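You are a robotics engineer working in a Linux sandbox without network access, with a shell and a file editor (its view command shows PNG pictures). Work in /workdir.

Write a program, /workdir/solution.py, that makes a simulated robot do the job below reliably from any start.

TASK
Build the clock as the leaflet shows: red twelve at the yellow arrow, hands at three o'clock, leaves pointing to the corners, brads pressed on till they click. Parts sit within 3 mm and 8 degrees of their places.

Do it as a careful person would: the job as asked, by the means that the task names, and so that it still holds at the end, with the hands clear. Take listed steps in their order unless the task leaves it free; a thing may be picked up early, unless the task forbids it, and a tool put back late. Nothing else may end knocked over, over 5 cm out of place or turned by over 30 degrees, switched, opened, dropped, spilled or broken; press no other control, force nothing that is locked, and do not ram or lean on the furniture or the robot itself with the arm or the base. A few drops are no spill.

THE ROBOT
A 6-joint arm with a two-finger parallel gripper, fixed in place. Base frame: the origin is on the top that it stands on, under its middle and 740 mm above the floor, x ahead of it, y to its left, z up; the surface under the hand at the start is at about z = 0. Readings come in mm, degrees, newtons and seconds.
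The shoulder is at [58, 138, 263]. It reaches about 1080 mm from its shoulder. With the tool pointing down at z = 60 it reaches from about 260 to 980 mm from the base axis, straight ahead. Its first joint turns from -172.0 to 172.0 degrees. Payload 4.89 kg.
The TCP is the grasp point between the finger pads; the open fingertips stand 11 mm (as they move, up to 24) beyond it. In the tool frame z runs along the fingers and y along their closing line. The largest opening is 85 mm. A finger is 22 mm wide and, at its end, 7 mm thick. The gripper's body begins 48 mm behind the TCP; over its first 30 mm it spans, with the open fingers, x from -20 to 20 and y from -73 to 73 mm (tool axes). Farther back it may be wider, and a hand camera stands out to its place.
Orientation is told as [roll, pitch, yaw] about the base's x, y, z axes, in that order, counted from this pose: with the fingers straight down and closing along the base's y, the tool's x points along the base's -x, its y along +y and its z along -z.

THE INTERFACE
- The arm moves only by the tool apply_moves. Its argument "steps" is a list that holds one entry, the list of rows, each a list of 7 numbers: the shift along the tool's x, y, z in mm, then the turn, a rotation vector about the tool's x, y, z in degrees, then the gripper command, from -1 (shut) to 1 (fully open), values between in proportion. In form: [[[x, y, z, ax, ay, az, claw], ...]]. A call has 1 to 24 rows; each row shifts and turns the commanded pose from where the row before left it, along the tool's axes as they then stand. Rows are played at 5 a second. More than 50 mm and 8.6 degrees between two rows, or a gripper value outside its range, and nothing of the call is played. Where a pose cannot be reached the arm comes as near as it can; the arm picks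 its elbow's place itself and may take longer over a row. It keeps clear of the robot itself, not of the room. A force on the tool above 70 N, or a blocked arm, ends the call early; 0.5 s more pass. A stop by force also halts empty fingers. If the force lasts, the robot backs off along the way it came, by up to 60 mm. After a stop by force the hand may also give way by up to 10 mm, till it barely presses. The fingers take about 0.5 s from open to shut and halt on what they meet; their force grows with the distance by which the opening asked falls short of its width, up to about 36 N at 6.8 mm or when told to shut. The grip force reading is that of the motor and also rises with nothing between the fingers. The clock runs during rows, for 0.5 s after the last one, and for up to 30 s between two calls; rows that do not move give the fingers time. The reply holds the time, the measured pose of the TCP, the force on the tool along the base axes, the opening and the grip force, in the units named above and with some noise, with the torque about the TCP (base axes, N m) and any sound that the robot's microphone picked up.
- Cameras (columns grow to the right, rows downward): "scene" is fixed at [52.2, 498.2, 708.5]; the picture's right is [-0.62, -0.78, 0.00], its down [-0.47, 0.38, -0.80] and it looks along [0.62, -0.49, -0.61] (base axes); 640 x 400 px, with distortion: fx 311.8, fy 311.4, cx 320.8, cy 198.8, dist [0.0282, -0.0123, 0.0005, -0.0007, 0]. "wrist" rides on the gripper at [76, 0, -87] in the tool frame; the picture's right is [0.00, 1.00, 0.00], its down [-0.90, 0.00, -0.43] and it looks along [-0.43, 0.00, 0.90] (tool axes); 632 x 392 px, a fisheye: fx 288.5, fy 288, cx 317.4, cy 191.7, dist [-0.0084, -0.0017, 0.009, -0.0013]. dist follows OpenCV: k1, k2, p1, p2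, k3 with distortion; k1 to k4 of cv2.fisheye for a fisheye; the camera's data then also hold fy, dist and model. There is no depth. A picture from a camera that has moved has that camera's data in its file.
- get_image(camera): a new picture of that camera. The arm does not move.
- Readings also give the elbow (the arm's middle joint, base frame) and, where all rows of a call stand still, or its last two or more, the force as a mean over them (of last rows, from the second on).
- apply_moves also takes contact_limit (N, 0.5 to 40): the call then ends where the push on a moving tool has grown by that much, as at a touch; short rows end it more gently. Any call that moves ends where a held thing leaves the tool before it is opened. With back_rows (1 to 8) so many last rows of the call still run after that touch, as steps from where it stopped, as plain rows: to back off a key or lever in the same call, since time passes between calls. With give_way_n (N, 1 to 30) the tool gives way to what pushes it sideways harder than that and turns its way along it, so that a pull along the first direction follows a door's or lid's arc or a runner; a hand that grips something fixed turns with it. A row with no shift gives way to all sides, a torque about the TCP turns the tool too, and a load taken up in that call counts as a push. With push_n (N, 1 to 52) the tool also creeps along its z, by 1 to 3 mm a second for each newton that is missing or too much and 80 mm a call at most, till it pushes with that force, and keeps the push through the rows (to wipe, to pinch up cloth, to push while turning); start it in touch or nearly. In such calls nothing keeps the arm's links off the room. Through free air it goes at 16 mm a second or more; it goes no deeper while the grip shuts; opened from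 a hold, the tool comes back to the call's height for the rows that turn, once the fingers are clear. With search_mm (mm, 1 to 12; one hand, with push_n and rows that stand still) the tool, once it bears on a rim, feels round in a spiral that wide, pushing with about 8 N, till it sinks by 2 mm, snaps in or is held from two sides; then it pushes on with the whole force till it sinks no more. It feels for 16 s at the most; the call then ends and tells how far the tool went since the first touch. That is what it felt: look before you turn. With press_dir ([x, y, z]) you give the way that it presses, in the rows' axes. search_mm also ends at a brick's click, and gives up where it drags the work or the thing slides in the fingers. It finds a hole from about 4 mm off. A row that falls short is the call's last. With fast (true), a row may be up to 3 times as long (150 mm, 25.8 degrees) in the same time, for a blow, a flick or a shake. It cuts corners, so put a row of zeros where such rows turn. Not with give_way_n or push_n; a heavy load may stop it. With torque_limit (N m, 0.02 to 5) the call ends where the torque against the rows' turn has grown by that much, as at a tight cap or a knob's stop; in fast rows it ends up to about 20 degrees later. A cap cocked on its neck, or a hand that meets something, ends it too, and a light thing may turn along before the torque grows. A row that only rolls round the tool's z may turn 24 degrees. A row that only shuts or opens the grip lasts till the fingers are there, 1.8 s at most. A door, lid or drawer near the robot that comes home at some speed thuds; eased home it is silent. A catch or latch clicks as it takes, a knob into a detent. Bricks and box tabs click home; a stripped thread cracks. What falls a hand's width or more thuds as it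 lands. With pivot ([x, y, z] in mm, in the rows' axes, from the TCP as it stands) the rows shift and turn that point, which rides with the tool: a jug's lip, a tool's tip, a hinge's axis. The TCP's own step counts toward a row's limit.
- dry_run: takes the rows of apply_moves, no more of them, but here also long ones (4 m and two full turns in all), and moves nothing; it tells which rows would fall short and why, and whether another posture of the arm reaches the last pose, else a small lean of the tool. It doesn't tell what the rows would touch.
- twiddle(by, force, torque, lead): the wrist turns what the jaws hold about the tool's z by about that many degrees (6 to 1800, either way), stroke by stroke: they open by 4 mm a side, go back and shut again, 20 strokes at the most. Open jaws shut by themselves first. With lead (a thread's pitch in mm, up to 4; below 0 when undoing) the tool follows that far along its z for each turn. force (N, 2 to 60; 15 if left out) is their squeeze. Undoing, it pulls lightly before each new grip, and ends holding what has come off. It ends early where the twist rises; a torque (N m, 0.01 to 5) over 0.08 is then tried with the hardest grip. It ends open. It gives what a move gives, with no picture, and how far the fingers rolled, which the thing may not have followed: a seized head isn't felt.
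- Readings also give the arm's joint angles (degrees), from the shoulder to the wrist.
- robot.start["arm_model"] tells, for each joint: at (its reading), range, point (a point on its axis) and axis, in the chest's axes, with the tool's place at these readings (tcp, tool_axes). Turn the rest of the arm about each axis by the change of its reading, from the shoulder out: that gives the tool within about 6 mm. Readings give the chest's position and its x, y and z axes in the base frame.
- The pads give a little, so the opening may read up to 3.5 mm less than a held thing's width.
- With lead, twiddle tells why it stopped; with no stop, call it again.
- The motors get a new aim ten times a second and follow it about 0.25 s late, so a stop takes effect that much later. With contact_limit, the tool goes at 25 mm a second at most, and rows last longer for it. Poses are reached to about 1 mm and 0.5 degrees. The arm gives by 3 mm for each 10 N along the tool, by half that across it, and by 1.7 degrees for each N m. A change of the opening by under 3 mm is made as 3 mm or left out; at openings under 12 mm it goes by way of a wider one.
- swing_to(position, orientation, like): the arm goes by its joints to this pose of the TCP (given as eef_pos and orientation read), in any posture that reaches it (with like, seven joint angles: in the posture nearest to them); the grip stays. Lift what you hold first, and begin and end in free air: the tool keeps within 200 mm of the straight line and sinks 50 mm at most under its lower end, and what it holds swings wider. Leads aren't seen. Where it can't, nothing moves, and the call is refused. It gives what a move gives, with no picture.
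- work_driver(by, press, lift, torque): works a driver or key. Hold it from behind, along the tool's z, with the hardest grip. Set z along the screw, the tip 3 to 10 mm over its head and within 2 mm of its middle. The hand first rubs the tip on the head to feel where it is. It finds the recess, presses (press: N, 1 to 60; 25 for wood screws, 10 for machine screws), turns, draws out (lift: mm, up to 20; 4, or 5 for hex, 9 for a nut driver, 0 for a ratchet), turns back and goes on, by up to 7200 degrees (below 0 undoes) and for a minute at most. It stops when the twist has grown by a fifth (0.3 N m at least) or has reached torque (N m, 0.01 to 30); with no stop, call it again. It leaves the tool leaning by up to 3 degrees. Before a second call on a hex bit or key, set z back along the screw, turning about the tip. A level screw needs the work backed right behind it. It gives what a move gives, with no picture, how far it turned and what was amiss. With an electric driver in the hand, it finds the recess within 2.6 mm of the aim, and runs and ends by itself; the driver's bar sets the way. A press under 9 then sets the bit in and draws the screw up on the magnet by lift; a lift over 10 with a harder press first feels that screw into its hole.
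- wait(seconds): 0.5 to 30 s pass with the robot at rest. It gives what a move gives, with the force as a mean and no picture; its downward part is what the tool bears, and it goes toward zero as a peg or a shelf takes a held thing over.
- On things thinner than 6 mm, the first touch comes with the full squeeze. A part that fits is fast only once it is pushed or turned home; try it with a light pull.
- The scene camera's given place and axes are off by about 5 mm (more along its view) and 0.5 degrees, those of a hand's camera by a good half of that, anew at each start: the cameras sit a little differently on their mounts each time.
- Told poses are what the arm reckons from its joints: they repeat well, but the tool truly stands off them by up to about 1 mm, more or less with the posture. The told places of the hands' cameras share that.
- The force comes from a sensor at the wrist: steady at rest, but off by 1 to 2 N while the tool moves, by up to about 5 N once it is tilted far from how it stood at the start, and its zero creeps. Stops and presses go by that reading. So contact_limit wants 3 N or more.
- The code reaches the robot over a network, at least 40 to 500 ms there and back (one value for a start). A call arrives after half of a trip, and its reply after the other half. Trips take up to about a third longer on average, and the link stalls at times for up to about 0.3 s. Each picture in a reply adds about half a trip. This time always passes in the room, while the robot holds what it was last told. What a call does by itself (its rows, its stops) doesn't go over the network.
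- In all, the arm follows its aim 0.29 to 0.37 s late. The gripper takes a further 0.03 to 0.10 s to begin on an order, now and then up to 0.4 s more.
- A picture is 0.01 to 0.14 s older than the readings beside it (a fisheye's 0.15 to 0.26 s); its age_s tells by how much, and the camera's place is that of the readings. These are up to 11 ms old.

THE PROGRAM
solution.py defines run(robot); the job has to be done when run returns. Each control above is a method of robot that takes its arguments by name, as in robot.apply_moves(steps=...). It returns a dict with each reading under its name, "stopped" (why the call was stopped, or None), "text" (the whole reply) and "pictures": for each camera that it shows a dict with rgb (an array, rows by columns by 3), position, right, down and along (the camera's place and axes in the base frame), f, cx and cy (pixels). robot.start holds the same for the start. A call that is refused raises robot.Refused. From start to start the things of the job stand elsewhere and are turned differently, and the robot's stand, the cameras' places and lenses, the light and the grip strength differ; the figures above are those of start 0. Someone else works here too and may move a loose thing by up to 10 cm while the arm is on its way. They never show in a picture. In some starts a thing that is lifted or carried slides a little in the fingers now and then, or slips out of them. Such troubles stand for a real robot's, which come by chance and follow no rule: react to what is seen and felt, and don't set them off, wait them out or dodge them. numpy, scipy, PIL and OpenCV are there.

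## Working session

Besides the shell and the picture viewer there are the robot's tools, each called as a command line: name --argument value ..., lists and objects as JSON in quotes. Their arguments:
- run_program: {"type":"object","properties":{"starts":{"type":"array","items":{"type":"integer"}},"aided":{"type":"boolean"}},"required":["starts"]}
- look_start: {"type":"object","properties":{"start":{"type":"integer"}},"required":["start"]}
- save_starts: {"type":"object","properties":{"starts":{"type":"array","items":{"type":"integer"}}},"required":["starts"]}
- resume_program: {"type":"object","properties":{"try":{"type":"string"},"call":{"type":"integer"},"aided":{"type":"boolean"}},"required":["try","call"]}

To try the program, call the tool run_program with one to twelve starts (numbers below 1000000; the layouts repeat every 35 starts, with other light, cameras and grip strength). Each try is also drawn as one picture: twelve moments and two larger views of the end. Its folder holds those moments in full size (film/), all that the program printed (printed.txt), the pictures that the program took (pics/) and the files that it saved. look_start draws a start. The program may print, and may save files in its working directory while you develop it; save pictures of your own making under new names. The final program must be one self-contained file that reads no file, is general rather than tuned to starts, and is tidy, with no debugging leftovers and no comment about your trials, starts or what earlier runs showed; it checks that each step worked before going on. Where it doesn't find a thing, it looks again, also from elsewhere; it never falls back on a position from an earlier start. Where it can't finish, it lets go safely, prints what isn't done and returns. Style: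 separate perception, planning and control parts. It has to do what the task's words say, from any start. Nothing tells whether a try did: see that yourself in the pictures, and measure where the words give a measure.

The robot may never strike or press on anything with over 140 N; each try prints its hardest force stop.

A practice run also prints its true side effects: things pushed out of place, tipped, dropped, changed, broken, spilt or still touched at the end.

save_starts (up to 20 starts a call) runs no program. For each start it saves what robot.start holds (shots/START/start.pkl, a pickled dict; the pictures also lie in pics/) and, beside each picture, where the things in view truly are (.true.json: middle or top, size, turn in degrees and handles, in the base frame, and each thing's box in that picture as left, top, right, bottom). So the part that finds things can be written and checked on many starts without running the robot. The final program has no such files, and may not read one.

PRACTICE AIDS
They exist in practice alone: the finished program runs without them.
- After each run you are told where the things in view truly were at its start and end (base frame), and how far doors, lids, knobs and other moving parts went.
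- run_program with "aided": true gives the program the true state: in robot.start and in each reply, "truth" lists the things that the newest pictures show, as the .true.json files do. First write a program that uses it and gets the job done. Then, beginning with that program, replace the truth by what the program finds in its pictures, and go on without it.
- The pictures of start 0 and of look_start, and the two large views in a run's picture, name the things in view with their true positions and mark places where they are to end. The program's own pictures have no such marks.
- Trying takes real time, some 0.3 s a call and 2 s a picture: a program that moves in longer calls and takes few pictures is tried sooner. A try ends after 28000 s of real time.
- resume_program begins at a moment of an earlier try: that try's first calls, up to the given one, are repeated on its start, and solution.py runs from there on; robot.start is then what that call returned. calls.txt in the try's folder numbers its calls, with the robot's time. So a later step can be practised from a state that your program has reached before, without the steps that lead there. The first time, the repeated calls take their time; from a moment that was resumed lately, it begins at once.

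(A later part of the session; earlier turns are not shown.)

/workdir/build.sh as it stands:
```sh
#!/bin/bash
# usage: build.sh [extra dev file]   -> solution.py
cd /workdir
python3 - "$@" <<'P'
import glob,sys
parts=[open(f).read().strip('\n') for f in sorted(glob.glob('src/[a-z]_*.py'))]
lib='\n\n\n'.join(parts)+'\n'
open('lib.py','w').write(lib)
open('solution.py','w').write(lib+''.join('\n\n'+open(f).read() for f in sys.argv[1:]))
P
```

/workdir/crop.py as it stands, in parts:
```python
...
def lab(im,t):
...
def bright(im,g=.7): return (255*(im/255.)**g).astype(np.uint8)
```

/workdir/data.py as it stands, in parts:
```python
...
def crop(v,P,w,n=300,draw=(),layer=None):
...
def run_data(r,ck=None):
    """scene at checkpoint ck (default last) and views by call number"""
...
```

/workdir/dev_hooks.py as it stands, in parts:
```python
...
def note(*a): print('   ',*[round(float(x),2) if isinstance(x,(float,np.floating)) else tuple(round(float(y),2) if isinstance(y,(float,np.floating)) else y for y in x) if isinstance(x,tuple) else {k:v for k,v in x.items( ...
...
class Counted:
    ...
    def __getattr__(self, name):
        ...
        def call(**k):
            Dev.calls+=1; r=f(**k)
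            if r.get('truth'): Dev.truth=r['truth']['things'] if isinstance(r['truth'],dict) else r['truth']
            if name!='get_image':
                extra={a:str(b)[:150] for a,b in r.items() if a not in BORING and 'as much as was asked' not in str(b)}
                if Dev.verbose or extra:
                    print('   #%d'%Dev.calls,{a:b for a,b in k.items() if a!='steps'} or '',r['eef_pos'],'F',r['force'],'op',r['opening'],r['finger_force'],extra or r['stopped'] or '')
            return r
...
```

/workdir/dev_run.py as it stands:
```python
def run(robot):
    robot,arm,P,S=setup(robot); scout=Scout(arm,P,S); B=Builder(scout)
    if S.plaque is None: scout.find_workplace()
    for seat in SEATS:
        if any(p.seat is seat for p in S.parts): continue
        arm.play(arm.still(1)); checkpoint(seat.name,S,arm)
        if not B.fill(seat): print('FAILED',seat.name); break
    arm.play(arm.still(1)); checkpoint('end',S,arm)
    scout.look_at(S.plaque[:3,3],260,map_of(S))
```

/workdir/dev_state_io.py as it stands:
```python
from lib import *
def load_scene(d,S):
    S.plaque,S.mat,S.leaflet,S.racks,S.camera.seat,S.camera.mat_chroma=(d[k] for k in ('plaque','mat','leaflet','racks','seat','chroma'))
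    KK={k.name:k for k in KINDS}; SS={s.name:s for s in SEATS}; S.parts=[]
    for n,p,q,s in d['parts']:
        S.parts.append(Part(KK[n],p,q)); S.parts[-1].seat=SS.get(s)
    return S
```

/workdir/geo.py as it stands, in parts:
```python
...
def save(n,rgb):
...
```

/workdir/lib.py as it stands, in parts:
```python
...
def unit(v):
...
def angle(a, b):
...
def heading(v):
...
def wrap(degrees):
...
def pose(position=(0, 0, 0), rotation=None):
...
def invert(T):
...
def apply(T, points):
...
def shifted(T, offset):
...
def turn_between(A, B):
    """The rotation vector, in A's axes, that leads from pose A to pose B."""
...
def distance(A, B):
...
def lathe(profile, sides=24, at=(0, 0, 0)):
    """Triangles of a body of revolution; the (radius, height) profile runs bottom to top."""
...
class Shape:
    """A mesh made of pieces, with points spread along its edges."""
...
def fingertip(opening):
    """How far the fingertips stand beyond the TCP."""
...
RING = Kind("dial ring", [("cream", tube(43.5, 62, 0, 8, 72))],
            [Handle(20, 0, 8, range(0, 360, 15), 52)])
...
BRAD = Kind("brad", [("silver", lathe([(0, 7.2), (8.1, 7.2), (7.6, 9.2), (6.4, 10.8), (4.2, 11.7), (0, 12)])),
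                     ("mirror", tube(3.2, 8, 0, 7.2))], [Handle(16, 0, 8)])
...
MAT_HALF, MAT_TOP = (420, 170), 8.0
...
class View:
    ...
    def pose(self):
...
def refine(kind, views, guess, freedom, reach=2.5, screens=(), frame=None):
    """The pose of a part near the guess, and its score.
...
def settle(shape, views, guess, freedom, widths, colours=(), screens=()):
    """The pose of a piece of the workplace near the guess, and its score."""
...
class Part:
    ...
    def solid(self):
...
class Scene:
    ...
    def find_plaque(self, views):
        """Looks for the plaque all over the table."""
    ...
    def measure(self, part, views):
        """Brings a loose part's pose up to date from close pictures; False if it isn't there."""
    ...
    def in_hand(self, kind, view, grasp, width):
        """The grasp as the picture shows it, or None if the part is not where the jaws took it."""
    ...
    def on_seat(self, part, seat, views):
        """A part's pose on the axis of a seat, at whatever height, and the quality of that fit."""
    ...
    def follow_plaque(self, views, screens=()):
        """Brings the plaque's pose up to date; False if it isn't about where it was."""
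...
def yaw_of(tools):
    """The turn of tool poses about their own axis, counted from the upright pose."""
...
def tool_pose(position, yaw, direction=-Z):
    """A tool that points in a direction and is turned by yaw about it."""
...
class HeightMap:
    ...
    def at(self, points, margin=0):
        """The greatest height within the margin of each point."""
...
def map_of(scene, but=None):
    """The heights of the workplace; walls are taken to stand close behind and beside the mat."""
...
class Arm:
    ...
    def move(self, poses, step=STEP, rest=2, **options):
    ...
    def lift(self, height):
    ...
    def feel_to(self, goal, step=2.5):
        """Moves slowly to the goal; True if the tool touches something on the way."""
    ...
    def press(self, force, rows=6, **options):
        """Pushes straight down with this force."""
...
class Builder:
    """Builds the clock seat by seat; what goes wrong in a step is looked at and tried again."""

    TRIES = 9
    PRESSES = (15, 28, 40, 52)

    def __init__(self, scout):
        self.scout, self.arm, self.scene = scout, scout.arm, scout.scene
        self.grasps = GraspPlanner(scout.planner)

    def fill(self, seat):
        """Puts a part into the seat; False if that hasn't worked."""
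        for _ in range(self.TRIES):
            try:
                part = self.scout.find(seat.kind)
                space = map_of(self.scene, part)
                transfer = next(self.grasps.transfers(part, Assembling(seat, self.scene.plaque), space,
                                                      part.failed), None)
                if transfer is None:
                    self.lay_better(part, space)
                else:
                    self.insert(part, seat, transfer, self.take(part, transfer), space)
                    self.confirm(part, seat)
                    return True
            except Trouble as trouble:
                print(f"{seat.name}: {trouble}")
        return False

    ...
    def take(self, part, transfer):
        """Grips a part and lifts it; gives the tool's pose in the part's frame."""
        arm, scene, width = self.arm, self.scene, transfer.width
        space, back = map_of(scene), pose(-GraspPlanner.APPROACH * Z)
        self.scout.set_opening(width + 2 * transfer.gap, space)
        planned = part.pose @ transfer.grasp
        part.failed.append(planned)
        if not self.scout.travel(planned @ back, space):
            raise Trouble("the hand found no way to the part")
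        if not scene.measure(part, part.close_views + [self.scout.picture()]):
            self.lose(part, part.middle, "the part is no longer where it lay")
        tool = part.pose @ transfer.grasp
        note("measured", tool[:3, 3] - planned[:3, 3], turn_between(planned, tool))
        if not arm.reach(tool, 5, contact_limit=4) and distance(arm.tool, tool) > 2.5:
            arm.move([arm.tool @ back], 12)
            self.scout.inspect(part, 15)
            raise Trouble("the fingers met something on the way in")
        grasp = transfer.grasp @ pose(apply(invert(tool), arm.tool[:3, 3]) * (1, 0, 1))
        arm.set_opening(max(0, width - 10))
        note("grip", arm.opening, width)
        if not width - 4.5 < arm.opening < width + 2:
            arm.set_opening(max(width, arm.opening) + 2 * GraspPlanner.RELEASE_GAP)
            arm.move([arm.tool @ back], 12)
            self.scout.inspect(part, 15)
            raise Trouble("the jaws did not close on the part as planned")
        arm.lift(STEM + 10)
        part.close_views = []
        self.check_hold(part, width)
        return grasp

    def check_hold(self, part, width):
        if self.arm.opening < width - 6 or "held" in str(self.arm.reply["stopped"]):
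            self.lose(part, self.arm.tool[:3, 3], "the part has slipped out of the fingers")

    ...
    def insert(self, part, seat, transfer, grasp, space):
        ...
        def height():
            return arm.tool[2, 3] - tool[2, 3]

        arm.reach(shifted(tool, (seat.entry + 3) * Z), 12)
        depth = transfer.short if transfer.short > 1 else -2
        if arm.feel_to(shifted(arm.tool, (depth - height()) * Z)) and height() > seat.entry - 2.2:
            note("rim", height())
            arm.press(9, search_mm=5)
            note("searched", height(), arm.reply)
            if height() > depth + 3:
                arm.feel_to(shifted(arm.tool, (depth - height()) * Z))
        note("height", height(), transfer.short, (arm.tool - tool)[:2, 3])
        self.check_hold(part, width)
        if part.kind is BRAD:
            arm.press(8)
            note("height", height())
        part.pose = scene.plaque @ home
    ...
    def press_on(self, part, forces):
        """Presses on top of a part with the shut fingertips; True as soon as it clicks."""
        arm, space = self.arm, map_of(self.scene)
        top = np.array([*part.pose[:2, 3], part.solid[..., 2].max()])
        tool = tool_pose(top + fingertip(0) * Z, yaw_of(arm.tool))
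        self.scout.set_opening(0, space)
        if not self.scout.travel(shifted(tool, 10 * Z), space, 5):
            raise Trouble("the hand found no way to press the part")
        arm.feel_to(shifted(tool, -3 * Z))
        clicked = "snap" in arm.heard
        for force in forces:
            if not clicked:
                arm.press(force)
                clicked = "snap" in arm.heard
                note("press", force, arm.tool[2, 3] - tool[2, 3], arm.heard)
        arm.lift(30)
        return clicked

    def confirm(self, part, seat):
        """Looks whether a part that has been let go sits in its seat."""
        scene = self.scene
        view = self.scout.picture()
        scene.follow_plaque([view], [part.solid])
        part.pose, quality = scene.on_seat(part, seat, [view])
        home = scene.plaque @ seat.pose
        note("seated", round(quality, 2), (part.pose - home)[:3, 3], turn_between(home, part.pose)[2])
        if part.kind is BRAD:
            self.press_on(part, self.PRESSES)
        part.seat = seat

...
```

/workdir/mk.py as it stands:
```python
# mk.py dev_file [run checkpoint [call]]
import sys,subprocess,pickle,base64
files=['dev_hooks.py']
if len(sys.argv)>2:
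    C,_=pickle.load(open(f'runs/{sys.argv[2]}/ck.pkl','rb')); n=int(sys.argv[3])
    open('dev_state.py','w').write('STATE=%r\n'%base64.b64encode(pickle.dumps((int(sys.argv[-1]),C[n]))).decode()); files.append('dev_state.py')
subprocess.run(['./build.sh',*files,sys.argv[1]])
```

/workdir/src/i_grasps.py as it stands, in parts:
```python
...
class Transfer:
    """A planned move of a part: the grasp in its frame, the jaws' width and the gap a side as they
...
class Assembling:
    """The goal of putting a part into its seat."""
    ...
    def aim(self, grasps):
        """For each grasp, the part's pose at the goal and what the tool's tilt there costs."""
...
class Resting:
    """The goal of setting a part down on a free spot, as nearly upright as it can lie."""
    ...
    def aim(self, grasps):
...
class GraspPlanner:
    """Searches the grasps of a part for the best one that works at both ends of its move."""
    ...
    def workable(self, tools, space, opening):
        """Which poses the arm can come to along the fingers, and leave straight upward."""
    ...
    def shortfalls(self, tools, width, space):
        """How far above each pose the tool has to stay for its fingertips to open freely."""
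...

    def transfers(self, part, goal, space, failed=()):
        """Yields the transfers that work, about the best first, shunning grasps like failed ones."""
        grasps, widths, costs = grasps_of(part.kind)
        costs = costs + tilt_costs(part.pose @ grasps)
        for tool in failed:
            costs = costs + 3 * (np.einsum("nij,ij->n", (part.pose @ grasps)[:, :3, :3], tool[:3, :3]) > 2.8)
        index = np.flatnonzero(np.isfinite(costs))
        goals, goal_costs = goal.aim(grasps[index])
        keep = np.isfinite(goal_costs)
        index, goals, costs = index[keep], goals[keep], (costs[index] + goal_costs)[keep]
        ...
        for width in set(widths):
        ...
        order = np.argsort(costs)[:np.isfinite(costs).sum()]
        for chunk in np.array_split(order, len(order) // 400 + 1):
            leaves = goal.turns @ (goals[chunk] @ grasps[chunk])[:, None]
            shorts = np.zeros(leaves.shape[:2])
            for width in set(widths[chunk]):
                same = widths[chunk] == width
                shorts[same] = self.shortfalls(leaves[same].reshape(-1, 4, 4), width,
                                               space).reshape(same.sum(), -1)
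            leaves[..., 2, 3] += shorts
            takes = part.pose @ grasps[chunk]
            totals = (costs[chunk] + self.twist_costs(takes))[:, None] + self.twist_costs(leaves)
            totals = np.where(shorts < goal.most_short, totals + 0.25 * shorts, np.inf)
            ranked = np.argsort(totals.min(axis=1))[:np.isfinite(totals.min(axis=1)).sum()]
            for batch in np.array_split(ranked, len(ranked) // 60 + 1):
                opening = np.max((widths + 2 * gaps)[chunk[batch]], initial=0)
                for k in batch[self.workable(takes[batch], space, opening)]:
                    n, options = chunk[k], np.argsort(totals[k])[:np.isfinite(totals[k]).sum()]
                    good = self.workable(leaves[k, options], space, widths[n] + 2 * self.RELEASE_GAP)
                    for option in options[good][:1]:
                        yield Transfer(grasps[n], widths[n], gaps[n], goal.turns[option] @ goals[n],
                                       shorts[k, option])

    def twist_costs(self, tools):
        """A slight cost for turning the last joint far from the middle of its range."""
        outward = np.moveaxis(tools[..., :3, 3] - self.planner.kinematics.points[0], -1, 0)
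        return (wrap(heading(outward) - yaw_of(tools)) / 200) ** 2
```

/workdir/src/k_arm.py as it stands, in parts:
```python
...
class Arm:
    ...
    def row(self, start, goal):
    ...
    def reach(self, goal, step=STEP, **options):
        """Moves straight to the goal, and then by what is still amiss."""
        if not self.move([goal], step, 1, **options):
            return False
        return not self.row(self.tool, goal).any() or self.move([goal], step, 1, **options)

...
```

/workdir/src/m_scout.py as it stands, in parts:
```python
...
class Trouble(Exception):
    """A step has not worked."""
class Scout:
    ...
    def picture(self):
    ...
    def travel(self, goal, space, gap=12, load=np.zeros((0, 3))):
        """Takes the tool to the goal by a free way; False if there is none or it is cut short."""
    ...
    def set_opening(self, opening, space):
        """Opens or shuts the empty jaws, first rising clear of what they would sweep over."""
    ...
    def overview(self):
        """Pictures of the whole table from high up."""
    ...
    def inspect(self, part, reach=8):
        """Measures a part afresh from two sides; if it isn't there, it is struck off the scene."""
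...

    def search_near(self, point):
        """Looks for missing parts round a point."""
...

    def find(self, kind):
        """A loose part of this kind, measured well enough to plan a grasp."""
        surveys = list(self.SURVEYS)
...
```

resume_program --try "012_start2" --call 54

```text
start 2: the program crashed; ended at 156 s after 10 calls; force stops 0; side effects: none; picture: runs/015_start2/film.png
truly, at the start (base frame, mm): clock plaque middle [442.0, 53.0, 35.0], turned -135.0 degrees; cream dial ring middle [283.0, -120.0, 12.0], turned -95.0 degrees; short hour hand middle [565.0, 218.0, 13.0], turned -45.0 degrees; long minute hand middle [632.0, 285.0, 12.0], turned -45.0 degrees; gold gear middle [682.0, 95.0, 14.0], turned -135.0 degrees; teal gear middle [619.0, 159.0, 14.0], turned -135.0 degrees; orange gear middle [801.0, 92.0, 10.0], turned 66.0 degrees; wooden bobbin middle [725.0, 176.0, 15.0], turned -49.0 degrees; white gear middle [822.0, 240.0, 14.0], turned -67.0 degrees; wooden bobbin middle [740.0, 231.0, 15.0], turned 14.0 degrees; red cast flower middle [385.0, -216.0, 28.0], turned -135.0 degrees; yellow cast flower middle [323.0, -377.0, 16.0], turned 35.0 degrees; red cast flower middle [354.0, -309.0, 24.0], turned 159.0 degrees; blue cast flower middle [435.0, -166.0, 28.0], turned -135.0 degrees; green leaf sprig middle [173.0, -193.0, 26.0], turned 135.0 degrees; green leaf sprig middle [223.0, -243.0, 26.0], turned 135.0 degrees
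truly, at the end (base frame, mm): clock plaque middle [442.0, 53.0, 35.0], turned -135.0 degrees; cream dial ring middle [246.0, -80.0, 12.0], turned -95.0 degrees; short hour hand middle [565.0, 218.0, 13.0], turned -45.0 degrees; long minute hand middle [632.0, 285.0, 12.0], turned -45.0 degrees; gold gear middle [682.0, 95.0, 14.0], turned -135.0 degrees; teal gear middle [619.0, 159.0, 14.0], turned -135.0 degrees; orange gear middle [801.0, 92.0, 10.0], turned 66.0 degrees; wooden bobbin middle [725.0, 176.0, 15.0], turned -49.0 degrees; white gear middle [822.0, 240.0, 14.0], turned -67.0 degrees; wooden bobbin middle [740.0, 231.0, 15.0], turned 14.0 degrees; red cast flower middle [385.0, -216.0, 28.0], turned -135.0 degrees; yellow cast flower middle [323.0, -377.0, 16.0], turned 35.0 degrees; red cast flower middle [354.0, -309.0, 24.0], turned 159.0 degrees; blue cast flower middle [435.0, -166.0, 28.0], turned -135.0 degrees; green leaf sprig middle [173.0, -193.0, 26.0], turned 135.0 degrees; green leaf sprig middle [223.0, -243.0, 26.0], turned 135.0 degrees
== #55 dial ring t=130 cpu=1
dial ring: the part is no longer where it lay
Traceback (most recent call last):
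  File "solution.py", line 2097, in run
    if not B.fill(seat): print('FAILED',seat.name); break
           ~~~~~~^^^^^^
  File "solution.py", line 1918, in fill
    self.lay_better(part, space)
    ~~~~~~~~~~~~~~~^^^^^^^^^^^^^
  File "solution.py", line 2041, in lay_better
    raise RuntimeError("rest")
RuntimeError: rest
```

```bash
cd /workdir && python3 - <<'E'
p='/workdir/src/i_grasps.py'; s=open(p).read()
a=s.index('        for chunk in np.array_split(order'); 
s=s[:a]+'''        for chunk in np.array_split(order, len(order) // 400 + 1):
            takes = part.pose @ grasps[chunk]
            shorts, totals = self.rate_leaves(goal, goals[chunk], grasps[chunk], widths[chunk], space)
            totals += (costs[chunk] + self.twist_costs(takes))[:, None]
            ranked = np.argsort(totals.min(axis=1))[:np.isfinite(totals.min(axis=1)).sum()]
            for batch in np.array_split(ranked, len(ranked) // 60 + 1):
                opening = np.max((widths + 2 * gaps)[chunk[batch]], initial=0)
                for k in batch[self.workable(takes[batch], space, opening)]:
                    n = chunk[k]
                    yield from self.best_leave(goal.turns @ goals[n], grasps[n], widths[n], gaps[n],
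                                               shorts[k], totals[k], space)

    def deliveries(self, grasp, width, goal, space):
        """Yields the transfer, if there is one, that brings a part in the jaws to the goal."""
        goals = goal.aim(grasp[None])[0]
        shorts, costs = self.rate_leaves(goal, goals, grasp[None], np.array([width]), space)
        yield from self.best_leave(goal.turns @ goals[0], grasp, width, 0, shorts[0], costs[0], space)

    def rate_leaves(self, goal, goals, grasps, widths, space):
        """For each grasp and each turn of the goal, the shortfall there and the cost."""
        leaves = goal.turns @ (goals @ grasps)[:, None]
        shorts = np.zeros(leaves.shape[:2])
        for width in set(widths):
            shorts[widths == width] = self.shortfalls(leaves[widths == width].reshape(-1, 4, 4), width,
                                                      space).reshape(-1, leaves.shape[1])
        return shorts, np.where(shorts < goal.most_short, self.twist_costs(leaves) + 0.25 * shorts, np.inf)

    def best_leave(self, goals, grasp, width, gap, shorts, costs, space):
        """A list with the transfer to the cheapest of these goals that works, or an empty one."""
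        options = np.argsort(costs)[:np.isfinite(costs).sum()]
        tools = goals[options] @ grasp
        tools[:, 2, 3] += shorts[options]
        return [Transfer(grasp, width, gap, goals[k], shorts[k])
                for k in options[self.workable(tools, space, width + 2 * self.RELEASE_GAP)][:1]]

    def twist_costs(self, tools):
        """A slight cost for turning the last joint far from the middle of its range."""
        outward = np.moveaxis(tools[..., :3, 3] - self.planner.kinematics.points[0], -1, 0)
        return (wrap(heading(outward) - yaw_of(tools)) / 200) ** 2

    def resting_places(self, part, mat, space):
        """Yields a few goals on free spots of the mat: roomy, handy for the arm, near the part."""
        grid = np.array(list(itertools.product(range(-400, 401, 16), range(-150, 151, 15), [0])))
        spots, radius = apply(mat, grid), part.kind.radius
        room = sum(12.0 * (space.at(spots, round(radius) + extra) < MAT_TOP + 1)
                   for extra in range(6, 70, 12))
        reach = np.linalg.norm((spots - self.planner.kinematics.points[0])[:, :2], axis=1)
        costs = np.linalg.norm(spots - part.middle, axis=1) / 300 - room / 25 + ((reach - 540) / 190) ** 2
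        costs[(room == 0) | (np.abs(grid[:, :2]) > np.subtract(MAT_HALF, radius + 10)).any(axis=1)] = np.inf
        for _ in range(3):
            spot = spots[costs.argmin()]
            if np.isfinite(costs.min()):
                yield Resting(part.kind, spot)
            costs[np.linalg.norm(spots - spot, axis=1) < 70] = np.inf
'''
open(p,'w').write(s)
E
cat > src/n_builder.py <<'E'
# ======================================================================================
# The job: taking each part to its seat, and checking it there.
# ======================================================================================

def first(options):
    return next(iter(options), None)


class Hold:
    """A part in the jaws, with the tool's pose in its frame and the width of the grip."""

    def __init__(self, part, grasp, width):
        self.part, self.grasp, self.width = part, grasp, width


class Builder:
    """Builds the clock seat by seat; what goes wrong in a step is looked at and tried again."""

    TRIES = 10
    PRESSES = (15, 28, 40, 52)
    BACK = pose(-GraspPlanner.APPROACH * Z)

    def __init__(self, scout):
        self.scout, self.arm, self.scene = scout, scout.arm, scout.scene
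        self.grasps = GraspPlanner(scout.planner)

    def fill(self, seat):
        """Puts a part into the seat; False if that hasn't worked."""
        for _ in range(self.TRIES):
            try:
                part = self.scout.find(seat.kind)
                transfer = first(self.grasps.transfers(part, Assembling(seat, self.scene.plaque),
                                                       map_of(self.scene, part)))
                if transfer is None:
                    self.lay_better(part)
                else:
                    self.assemble(self.take(part, transfer), seat, transfer)
                    self.confirm(part, seat)
                    return True
            except Trouble as trouble:
                print(f"{seat.name}: {trouble}")
        return False

    def lose(self, part, near, why):
        self.scene.parts.remove(part)
        self.scout.search_near(near)
        raise Trouble(why)

    # ---- taking, carrying and setting down --------------------------------------------

    def take(self, part, transfer):
        """Grips a part and lifts it clear."""
        arm, scene, width = self.arm, self.scene, transfer.width
        space, planned = map_of(scene), part.pose @ transfer.grasp
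        note("take", part.pose[:3, 3], part.tilt, "w", width, transfer.gap, "tilt", angle(planned[:3, 2], -Z), angle((transfer.goal @ transfer.grasp)[:3, 2], -Z), "tip", apply(transfer.grasp, fingertip(width) * Z), "short", transfer.short)
        self.scout.set_opening(width + 2 * transfer.gap, space)
        if not self.scout.travel(planned @ self.BACK, space):
            part.failed.append(planned)
            raise Trouble("the hand found no way to the part")
        if not scene.measure(part, part.close_views + [self.scout.picture()]):
            self.lose(part, part.middle, "the part is no longer where it lay")
        tool = part.pose @ transfer.grasp
        note("measured", tool[:3, 3] - planned[:3, 3], turn_between(planned, tool))
        arrived = arm.reach(tool, 5, contact_limit=4) or distance(arm.tool, tool) < 2.5
        grasp = transfer.grasp @ pose(apply(invert(tool), arm.tool[:3, 3]) * (1, 0, 1))
        if arrived:
            arm.set_opening(max(0, width - 10))
        note("grip", arm.opening, apply(invert(tool), arm.tool[:3, 3]))
        if not (arrived and width - 4.5 < arm.opening < width + 2):
            part.failed.append(planned)
            self.let_go(max(width, arm.opening - 2 * transfer.gap * (not arrived)))
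            self.scout.review(part)
            raise Trouble("the jaws did not close on the part as planned")
        corners = apply(part.pose, part.kind.corners)
        arm.lift(10 + max(0, map_of(scene, part).at(corners, 3).max() - corners[:, 2].min()))
        part.close_views = []
        hold = Hold(part, grasp, width)
        self.check(hold)
        return hold

    def check(self, hold):
        if self.arm.opening < hold.width - 6 or "held" in str(self.arm.reply["stopped"]):
            self.lose(hold.part, self.arm.tool[:3, 3], "the part has slipped out of the fingers")

    def carry(self, hold, goal, space):
        """Takes the held part to a pose; False if there is no way."""
        load = apply(invert(hold.grasp), hold.part.kind.corners)
        arrived = self.scout.travel(goal @ hold.grasp, space, 9, load)
        self.check(hold)
        return arrived

    def let_go(self, width):
        self.arm.set_opening(width + 2 * GraspPlanner.RELEASE_GAP)
        self.arm.move([self.arm.tool @ self.BACK], 12)

    def lay_better(self, part):
        """Moves a part that can't go straight to its seat to a free spot, more nearly upright."""
        space = map_of(self.scene, part)
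        transfer = first(transfer for goal in self.grasps.resting_places(part, self.scene.mat, space)
                         for transfer in self.grasps.transfers(part, goal, space))
        if transfer is None:
            self.scout.review(part)
            raise Trouble("there is no way to grip the part")
        self.set_down(self.take(part, transfer), transfer)

    def set_down(self, hold, transfer=None):
        """Sets the held part down on a free spot, and looks how it has come to lie."""
        arm, part, space = self.arm, hold.part, map_of(self.scene, hold.part)
        others = (other for goal in self.grasps.resting_places(part, self.scene.mat, space)
                  for other in self.grasps.deliveries(hold.grasp, hold.width, goal, space))
        for transfer in itertools.chain(filter(None, [transfer]), others):
            if self.carry(hold, shifted(transfer.goal, (transfer.short + 16) * Z), space):
                arm.feel_to(shifted(arm.tool, -(16 if transfer.short else 19) * Z))
                break
        else:
            arm.feel_to(shifted(arm.tool, -arm.tool[2, 3] * Z), 4)
        part.pose, part.failed = arm.tool @ invert(hold.grasp), []
        note("set down", part.pose[:3, 3], part.tilt)
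        self.let_go(hold.width)
        self.scout.review(part)

    # ---- seating -----------------------------------------------------------------------

    def assemble(self, hold, seat, transfer):
        """Brings the held part into its seat and lets go, or else sets it down."""
        scene, kind = self.scene, hold.part.kind
        for _ in range(3):
            space, home = map_of(scene, hold.part), invert(scene.plaque) @ transfer.goal
            if not self.carry(hold, shifted(transfer.goal, (seat.entry + 10) * Z), space):
                break
            view = self.scout.picture()
            if scene.follow_plaque([view], [apply(view.tool @ invert(hold.grasp), kind.solid)]):
                note("plaque", scene.log)
                grasp = scene.in_hand(kind, view, hold.grasp, hold.width)
                note("in hand", scene.log, grasp is not None and ((grasp @ invert(hold.grasp))[:3, 3], turn_between(hold.grasp, grasp)))
                if grasp is None:
                    break
                hold.grasp = grasp
                if self.lower(hold, seat, scene.plaque @ home @ grasp):
                    hold.part.pose = scene.plaque @ home
                    return self.let_go(hold.width)
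                self.arm.lift(8)
            else:
                self.scout.find_plaque_again()
            transfer = first(self.grasps.deliveries(hold.grasp, hold.width, Assembling(seat, scene.plaque),
                                                    map_of(scene, hold.part)))
            if transfer is None:
                break
        self.set_down(hold)
        raise Trouble("the part did not go into its seat")

    def lower(self, hold, seat, tool):
        """Lowers the tool toward this pose as far as the fingers allow; True if the part engages."""
        arm = self.arm
        short = self.grasps.shortfalls(tool[None], hold.width, map_of(self.scene, hold.part))[0]

        def height():
            return arm.tool[2, 3] - tool[2, 3]

        def sink():
            return arm.feel_to(shifted(arm.tool, ((short if short > 1 else -2) - height()) * Z))

        arm.reach(shifted(tool, (seat.entry + 3) * Z), 12)
        note("above", (arm.tool - tool)[:2, 3])
        if sink() and height() > seat.entry - 2.2:
            note("rim", height())
            arm.press(9, search_mm=5)
            note("searched", height(), (arm.tool - tool)[:2, 3])
            if short + 2 < height() < seat.entry - 2.2:
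                sink()
        note("height", height(), short)
        self.check(hold)
        return height() < seat.entry - 2.2

    def press_on(self, part, forces):
        """Presses on top of a part with the shut fingertips; True as soon as it clicks."""
        arm, space = self.arm, map_of(self.scene)
        top = np.array([*part.pose[:2, 3], part.solid[..., 2].max()])
        tool = tool_pose(top + fingertip(0) * Z, yaw_of(arm.tool))
        self.scout.set_opening(0, space)
        if not self.scout.travel(shifted(tool, 10 * Z), space, 5):
            raise Trouble("the hand found no way to press the part")
        arm.feel_to(shifted(tool, -3 * Z))
        clicked = "snap" in arm.heard
        for force in forces:
            if not clicked:
                arm.press(force)
                clicked = "snap" in arm.heard
                note("press", force, arm.tool[2, 3] - tool[2, 3], arm.heard)
        arm.lift(30)
        return clicked

    def confirm(self, part, seat):
        """Looks whether a part that has been let go sits in its seat."""
        scene = self.scene
        view = self.scout.picture()
        scene.follow_plaque([view], [part.solid])
        part.pose, quality = scene.on_seat(part, seat, [view])
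        home = scene.plaque @ seat.pose
        note("seated", round(quality, 2), (part.pose - home)[:3, 3], turn_between(home, part.pose)[2])
        if part.kind is BRAD:
            self.press_on(part, self.PRESSES)
        part.seat = seat
E
python3 - <<'E'
p='/workdir/src/i_grasps.py'; s=open(p).read()
s=s.replace("def transfers(self, part, goal, space, failed=()):","def transfers(self, part, goal, space):").replace("for tool in failed:","for tool in part.failed:")
open(p,'w').write(s)
p='/workdir/src/m_scout.py'; s=open(p).read()
s=s.replace('''    def search_near(self, point):''','''    def review(self, part):
        """Finds a part again that may have rolled or been pushed a little way."""
        if not self.inspect(part, 18):
            self.search_near(part.middle)

    def find_plaque_again(self):
        self.scene.find_plaque(self.overview())

    def search_near(self, point):''')
open(p,'w').write(s)
E
python3 mk.py dev_run.py 012_start2 54; python3 -c "import solution"
```

```text
(no output)
```

resume_program --try "012_start2" --call 54

```text
start 2: the program ran to its end; ended at 465 s after 128 calls; force stops 0; side effects: none; picture: runs/016_start2/film.png
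truly, at the start (base frame, mm): clock plaque middle [442.0, 53.0, 35.0], turned -135.0 degrees; cream dial ring middle [283.0, -120.0, 12.0], turned -95.0 degrees; short hour hand middle [565.0, 218.0, 13.0], turned -45.0 degrees; long minute hand middle [632.0, 285.0, 12.0], turned -45.0 degrees; gold gear middle [682.0, 95.0, 14.0], turned -135.0 degrees; teal gear middle [619.0, 159.0, 14.0], turned -135.0 degrees; orange gear middle [801.0, 92.0, 10.0], turned 66.0 degrees; wooden bobbin middle [725.0, 176.0, 15.0], turned -49.0 degrees; white gear middle [822.0, 240.0, 14.0], turned -67.0 degrees; wooden bobbin middle [740.0, 231.0, 15.0], turned 14.0 degrees; red cast flower middle [385.0, -216.0, 28.0], turned -135.0 degrees; yellow cast flower middle [323.0, -377.0, 16.0], turned 35.0 degrees; red cast flower middle [354.0, -309.0, 24.0], turned 159.0 degrees; blue cast flower middle [435.0, -166.0, 28.0], turned -135.0 degrees; green leaf sprig middle [173.0, -193.0, 26.0], turned 135.0 degrees; green leaf sprig middle [223.0, -243.0, 26.0], turned 135.0 degrees
truly, at the end (base frame, mm): clock plaque middle [441.0, 52.0, 35.0], turned -135.0 degrees; cream dial ring middle [440.0, 52.0, 32.0], turned -134.0 degrees; short hour hand middle [565.0, 218.0, 13.0], turned -45.0 degrees; long minute hand middle [632.0, 285.0, 12.0], turned -45.0 degrees; gold gear middle [682.0, 95.0, 14.0], turned -135.0 degrees; teal gear middle [619.0, 159.0, 14.0], turned -135.0 degrees; orange gear middle [801.0, 92.0, 10.0], turned 66.0 degrees; wooden bobbin middle [725.0, 176.0, 15.0], turned -49.0 degrees; white gear middle [822.0, 240.0, 14.0], turned -67.0 degrees; wooden bobbin middle [740.0, 231.0, 15.0], turned 14.0 degrees; red cast flower middle [385.0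, -216.0, 28.0], turned -135.0 degrees; yellow cast flower middle [323.0, -377.0, 16.0], turned 35.0 degrees; green leaf sprig middle [173.0, -193.0, 26.0], turned 135.0 degrees; green leaf sprig middle [223.0, -243.0, 26.0], turned 135.0 degrees; silver brad middle [618.0, 56.0, 14.0], turned 93.0 degrees; silver brad middle [599.0, 10.0, 14.0], turned -102.0 degrees
== #55 dial ring t=130 cpu=1
    take [ 282.44 -120.38    8.14] 0.0 w 20 5.5 tilt 0.0 0.09 tip [ 50.23 -13.46   3.5 ] short 3.36
dial ring: the part is no longer where it lay
    take [245.87 -79.96   7.66] 0.0 w 20 5.5 tilt 24.0 24.0 tip [-52.    -7.05   6.59] short 0.0
    measured [ 0.2  -0.02  0.34] [0. 0. 0.]
    grip 18.5 [-0.46 -0.13 -0.5 ]
    set down [ 304.82 -127.09    7.53] 0.21
    take [ 304.27 -128.03    8.09] 0.0 w 20 5.5 tilt 0.0 0.09 tip [50.23 13.46  3.5 ] short 3.35
    measured [-0.02  0.13 -0.09] [0. 0. 0.]
    grip 19.2 [-0.4   0.49 -0.4 ]
    plaque 0.82
    in hand (0.54, 0.6) (array([ 0.01, -0.35, -0.9 ]), array([ 0.19,  0.56, -0.  ]))
    above [0.84 0.43]
    rim 5.02
   #92 {'push_n': 9, 'press_dir': [-0.003490651415223732, 0.008726482333333374, 0.9999558309539394], 'search_mm': 5} [414.9, 7.0, 60.0] F [-1.2, -1.1, 1.7] op 19.2 16.9 {'the tool went since the first touch': '[-2.2, -0.9, 0.0]', 'stopped in row 6': 'it sank and bears again, or is held from two sides; the commanded pose is now the measured one'}
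    searched 4.72 [-1.36 -0.67]
    height 4.72 3.82
dial ring: the part has slipped out of the fingers
dial ring: there is no way to grip the part
dial ring: there is no way to grip the part
dial ring: there is no way to grip the part
dial ring: there is no way to grip the part
dial ring: there is no way to grip the part
dial ring: there is no way to grip the part
dial ring: there is no way to grip the part
FAILED dial ring
== #180 end t=462 cpu=27
```

```bash
cd /workdir && cat > t.py <<'E'
from data import *
S,V=run_data('016_start2',55); print(V.numbers); P=S.plaque
n=[k for k in V.numbers if k<92][-1]; m=[k for k in V.numbers if k>92][:4]
ims=[cv2.resize(bright(V[n].rgb),(640,400))]+[lab(crop(V[k],apply(P,(0,0,6)),140,400),k) for k in m[2:3]]
save(np.hstack(ims),'v/a.png')
for k in m:
    S.follow_plaque([V[k]],[apply(P,RING.solid)])
    T,s=refine(RING,[V[k]],S.plaque,[2,2,0,0,0,0]); print(k,(invert(S.plaque)@T)[:3,3],s,S.log)
v=V[m[2]]
for r in (42.5,43,43.5,44,44.5,45): print(r,round(settle(Shape([lathe([(50,8),(r,8)],72)]),[V[k] for k in m],S.plaque,[.5,.5,0,0,0,0],(.5,.3,.2),['cream'])[1],2),round(settle(Shape([lathe([(r-1,6),(0,6)],72)]),[V[k] for k in V.numbers if k<92][:4],P,[.5,.5,0,0,0,0],(.5,.3,.2),['cream'])[1],2))
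E
OMP_NUM_THREADS=1 python3 t.py
```

```text
[58, 61, 64, 68, 78, 80, 83, 88, 96, 98, 100, 103, 107, 110, 112, 114, 116, 119, 121, 124, 128, 131, 133, 135, 137, 140, 142, 144, 146, 148, 150, 153, 155, 158, 160, 162, 164, 167, 169, 172, 176, 179]
96 [ 1.15 -0.11  0.  ] 0.5145543244102413 0.7970254656299225
98 [ 0.79 -0.13  0.  ] 0.47574964540324816 0.681272121489467
100 [ 1.07 -0.17  0.  ] 0.5153389446223947 0.7380535987905702
103 [ 0.94 -0.02  0.  ] 0.4398726693850076 0.7244301432545756
42.5 0.18 0.4
43 0.25 0.42
43.5 0.33 0.42
44 0.27 0.44
44.5 0.22 0.44
45 0.21 0.42
```

View /workdir/v/a.png

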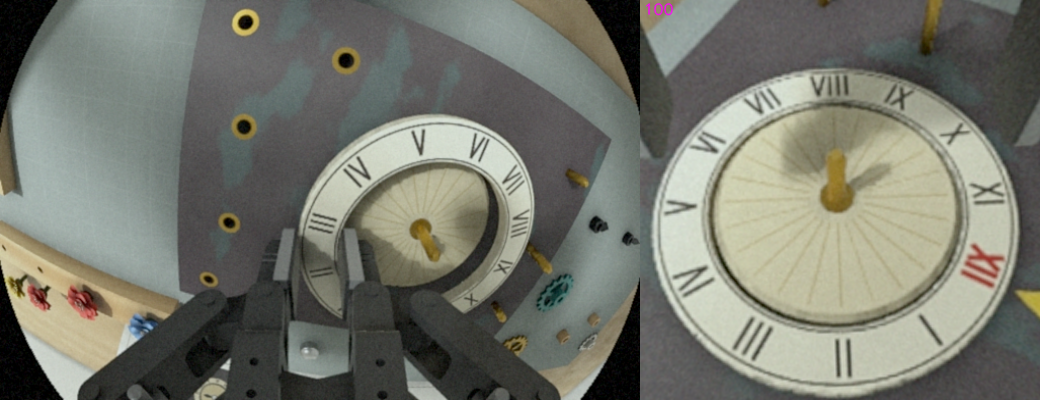

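```bash
cd /workdir && python3 - <<'E'
p='/workdir/src/n_builder.py'; s=open(p).read()
s=s.replace('''        if self.arm.opening < hold.width - 6 or "held" in str(self.arm.reply["stopped"]):''','''        if self.arm.opening < hold.width - 6:''')
s=s.replace("arm.set_opening(max(0, width - 10))","arm.set_opening(width - 10 if width > 25 else 0)")
a=s.index('        arm.reach(shifted(tool, (seat.entry + 3) * Z), 12)'); b=s.index('    def press_on')
s=s[:a]+'''        def engaged():
            return height() < max(seat.entry - 2.2, short + 1)

        # The ring comes down clear of the boss on the side of the jaws, and is then slid home.
        aside = 1.5 * (hold.part.kind is RING) * unit((tool[:3, 3] - self.scene.plaque[:3, 3]) * (1, 1, 0))
        arm.reach(shifted(tool, aside + (seat.entry + 3) * Z), 12)
        note("above", (arm.tool - tool)[:2, 3] - aside[:2])
        if sink() and not engaged():
            note("rim", height())
            arm.press(9, search_mm=5)
            note("searched", height(), (arm.tool - tool)[:2, 3])
            if engaged() and height() > short + 2:
                sink()
        elif aside.any():
            arm.move([shifted(tool, height() * Z - 0.3 * aside)], 1)
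        note("height", height(), short)
        self.check(hold)
        return engaged()

'''+s[b:]
open(p,'w').write(s)
p='/workdir/src/k_arm.py'; s=open(p).read()
s=s.replace('''        if not self.move([goal], step, 1, **options):
            return False
        return not self.row(self.tool, goal).any() or self.move([goal], step, 1, **options)''','''        for _ in range(3):
            if not self.move([goal], step, 1, **options):
                return False
            note("reach", apply(invert(goal), self.tool[:3, 3]), turn_between(goal, self.tool))
            if (np.abs(apply(invert(self.tool), goal[:3, 3])) < 0.6).all():
                break
        return True''')
open(p,'w').write(s)
p='/workdir/dev_hooks.py'; s=open(p).read()
s=s.replace("{a:b for a,b in k.items() if a!='steps'}","{a:b for a,b in k.items() if a not in('steps','press_dir')}")
open(p,'w').write(s)
E
python3 mk.py dev_run.py 012_start2 54; python3 -c "import solution"
```

```text
(no output)
```

resume_program --try "012_start2" --call 54

```text
start 2: the program ran to its end; ended at 1075 s after 434 calls; force stops 1, the hardest at 80 N; side effects: none; picture: runs/017_start2/film.png
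truly, at the start (base frame, mm): clock plaque middle [442.0, 53.0, 35.0], turned -135.0 degrees; cream dial ring middle [283.0, -120.0, 12.0], turned -95.0 degrees; short hour hand middle [565.0, 218.0, 13.0], turned -45.0 degrees; long minute hand middle [632.0, 285.0, 12.0], turned -45.0 degrees; gold gear middle [682.0, 95.0, 14.0], turned -135.0 degrees; teal gear middle [619.0, 159.0, 14.0], turned -135.0 degrees; orange gear middle [801.0, 92.0, 10.0], turned 66.0 degrees; wooden bobbin middle [725.0, 176.0, 15.0], turned -49.0 degrees; white gear middle [822.0, 240.0, 14.0], turned -67.0 degrees; wooden bobbin middle [740.0, 231.0, 15.0], turned 14.0 degrees; red cast flower middle [385.0, -216.0, 28.0], turned -135.0 degrees; yellow cast flower middle [323.0, -377.0, 16.0], turned 35.0 degrees; red cast flower middle [354.0, -309.0, 24.0], turned 159.0 degrees; blue cast flower middle [435.0, -166.0, 28.0], turned -135.0 degrees; green leaf sprig middle [173.0, -193.0, 26.0], turned 135.0 degrees; green leaf sprig middle [223.0, -243.0, 26.0], turned 135.0 degrees
truly, at the end (base frame, mm): clock plaque middle [444.0, 54.0, 35.0], turned -135.0 degrees; cream dial ring middle [440.0, 49.0, 38.0], turned -138.0 degrees; short hour hand middle [434.0, 45.0, 43.0], turned 137.0 degrees; long minute hand middle [461.0, 38.0, 51.0], turned -134.0 degrees; gold gear middle [549.0, 87.0, 34.0], turned -126.0 degrees; teal gear middle [470.0, 162.0, 34.0], turned -133.0 degrees; orange gear middle [504.0, 119.0, 47.0], turned 175.0 degrees; wooden bobbin middle [504.0, 118.0, 35.0], turned -50.0 degrees; white gear middle [532.0, 45.0, 47.0], turned -86.0 degrees; red cast flower middle [395.0, -35.0, 30.0], turned -100.0 degrees; yellow cast flower middle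 [343.0, -6.0, 39.0], turned 154.0 degrees; red cast flower middle [354.0, 59.0, 30.0], turned -141.0 degrees; blue cast flower middle [450.0, -36.0, 30.0], turned -150.0 degrees; green leaf sprig middle [554.0, 267.0, 23.0], turned 98.0 degrees; green leaf sprig middle [421.0, -88.0, 28.0], turned -179.0 degrees; silver brad middle [532.0, 45.0, 60.0], turned 94.0 degrees
 0.83 -0.18] [-0.24 -0.06  0.27]
    reach [ 0.33  0.04 -0.19] [-0.24 -0.13 -0.32]
    grip 35.5 [ 0.33  0.02 -0.29]
    plaque 0.71
    in hand (0.57, 0.63) (array([ 0.06, -0.18,  0.  ]), array([ 0.,  0., -0.]))
    reach [ 0.14 -0.44  0.67] [-0.22 -0.08 -0.14]
    reach [ 0.34 -0.24 -0.03] [-0.22 -0.08 -0.14]
    above [-0.34 -0.24]
    rim 13.23
   #382 {'push_n': 9, 'search_mm': 5} [359.2, 7.2, 60.3] F [-1.0, -2.7, 3.6] op 34.8 17.5 {'the tool went since the first touch': '[3.4, 3.8, -5.7]'}
    searched 7.13 [3.76 3.76]
    height 6.43 0.0
    seated 0.27 [ 0.   -0.   16.62] -164.78
== #387 lower red flower t=829 cpu=47
    take [ 353.26 -309.11   22.58] 0.0 w 35 5.5 tilt 0.0 0.09 tip [0.  0.  7.5] short 0.0
    measured [ 0.53 -0.4  -0.98] [0. 0. 0.]
    reach [-0.63  0.23  0.12] [-0.2  -0.4  -0.05]
    reach [0.57 0.01 0.22] [ 0.    0.3  -0.05]
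    grip 35.2 [0.57 0.01 0.32]
    plaque 0.72
    in hand (0.54, 0.7) (array([0.03, 0.03, 0.  ]), array([0., 0., 0.]))
    reach [-0.3  -0.36  0.34] [-0.2  -0.19 -0.02]
    above [ 0.39 -0.27]
    height -1.64 0.0
    seated 1.25 [-0.   -0.01  0.62] -164.94
== #403 upper leaves t=860 cpu=49
    take [ 232.45 -233.78   25.49] 0.0 w 16 5.5 tilt 0.0 0.09 tip [-0.  -4.   2.5] short 0.0
    measured [ 0.31 -0.15  0.51] [-0.    0.    1.17]
    reach [ 0.09  0.04 -0.06] [ 0.3  -0.1   0.11]
    grip 12.0 [ 0.09  0.04 -0.16]
    plaque 0.74
    in hand (0.33, 0.75) (array([-0.05, -1.71, -0.07]), array([ -0.  , -10.22,  -1.48]))
    reach [-0.04  0.28  0.41] [0.32 0.42 0.34]
    above [ 0.28 -0.11]
    height 1.61 1.32
    seated 1.34 [-0.01  0.   -0.33] 1.01
== #424 lower leaves t=905 cpu=53
    take [ 182.77 -184.67   25.7 ] 0.0 w 16 5.5 tilt 36.0 60.0 tip [-0.44 -0.76  8.21] short 0.0
    measured [0.18 0.37 0.3 ] [ 0.25  0.   -0.34]
    reach [ 0.1  -0.58  0.86] [-0.02  0.3  -0.1 ]
    reach [-0.21  0.71 -0.47] [ 0.3  -0.2   0.14]
    reach [-0.28 -0.35 -0.64] [-0.12 -0.2  -0.1 ]
    grip 12.0 [-0.28 -0.35 -0.64]
    set down [539.52 280.27  21.46] 23.9
lower leaves: there is no way to grip the part
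lower leaves: there is no way to grip the part
lower leaves: there is no way to grip the part
lower leaves: there is no way to grip the part
lower leaves: there is no way to grip the part
lower leaves: there is no way to grip the part
lower leaves: there is no way to grip the part
lower leaves: there is no way to grip the part
lower leaves: there is no way to grip the part
FAILED lower leaves
== #486 end t=1071 cpu=84
```

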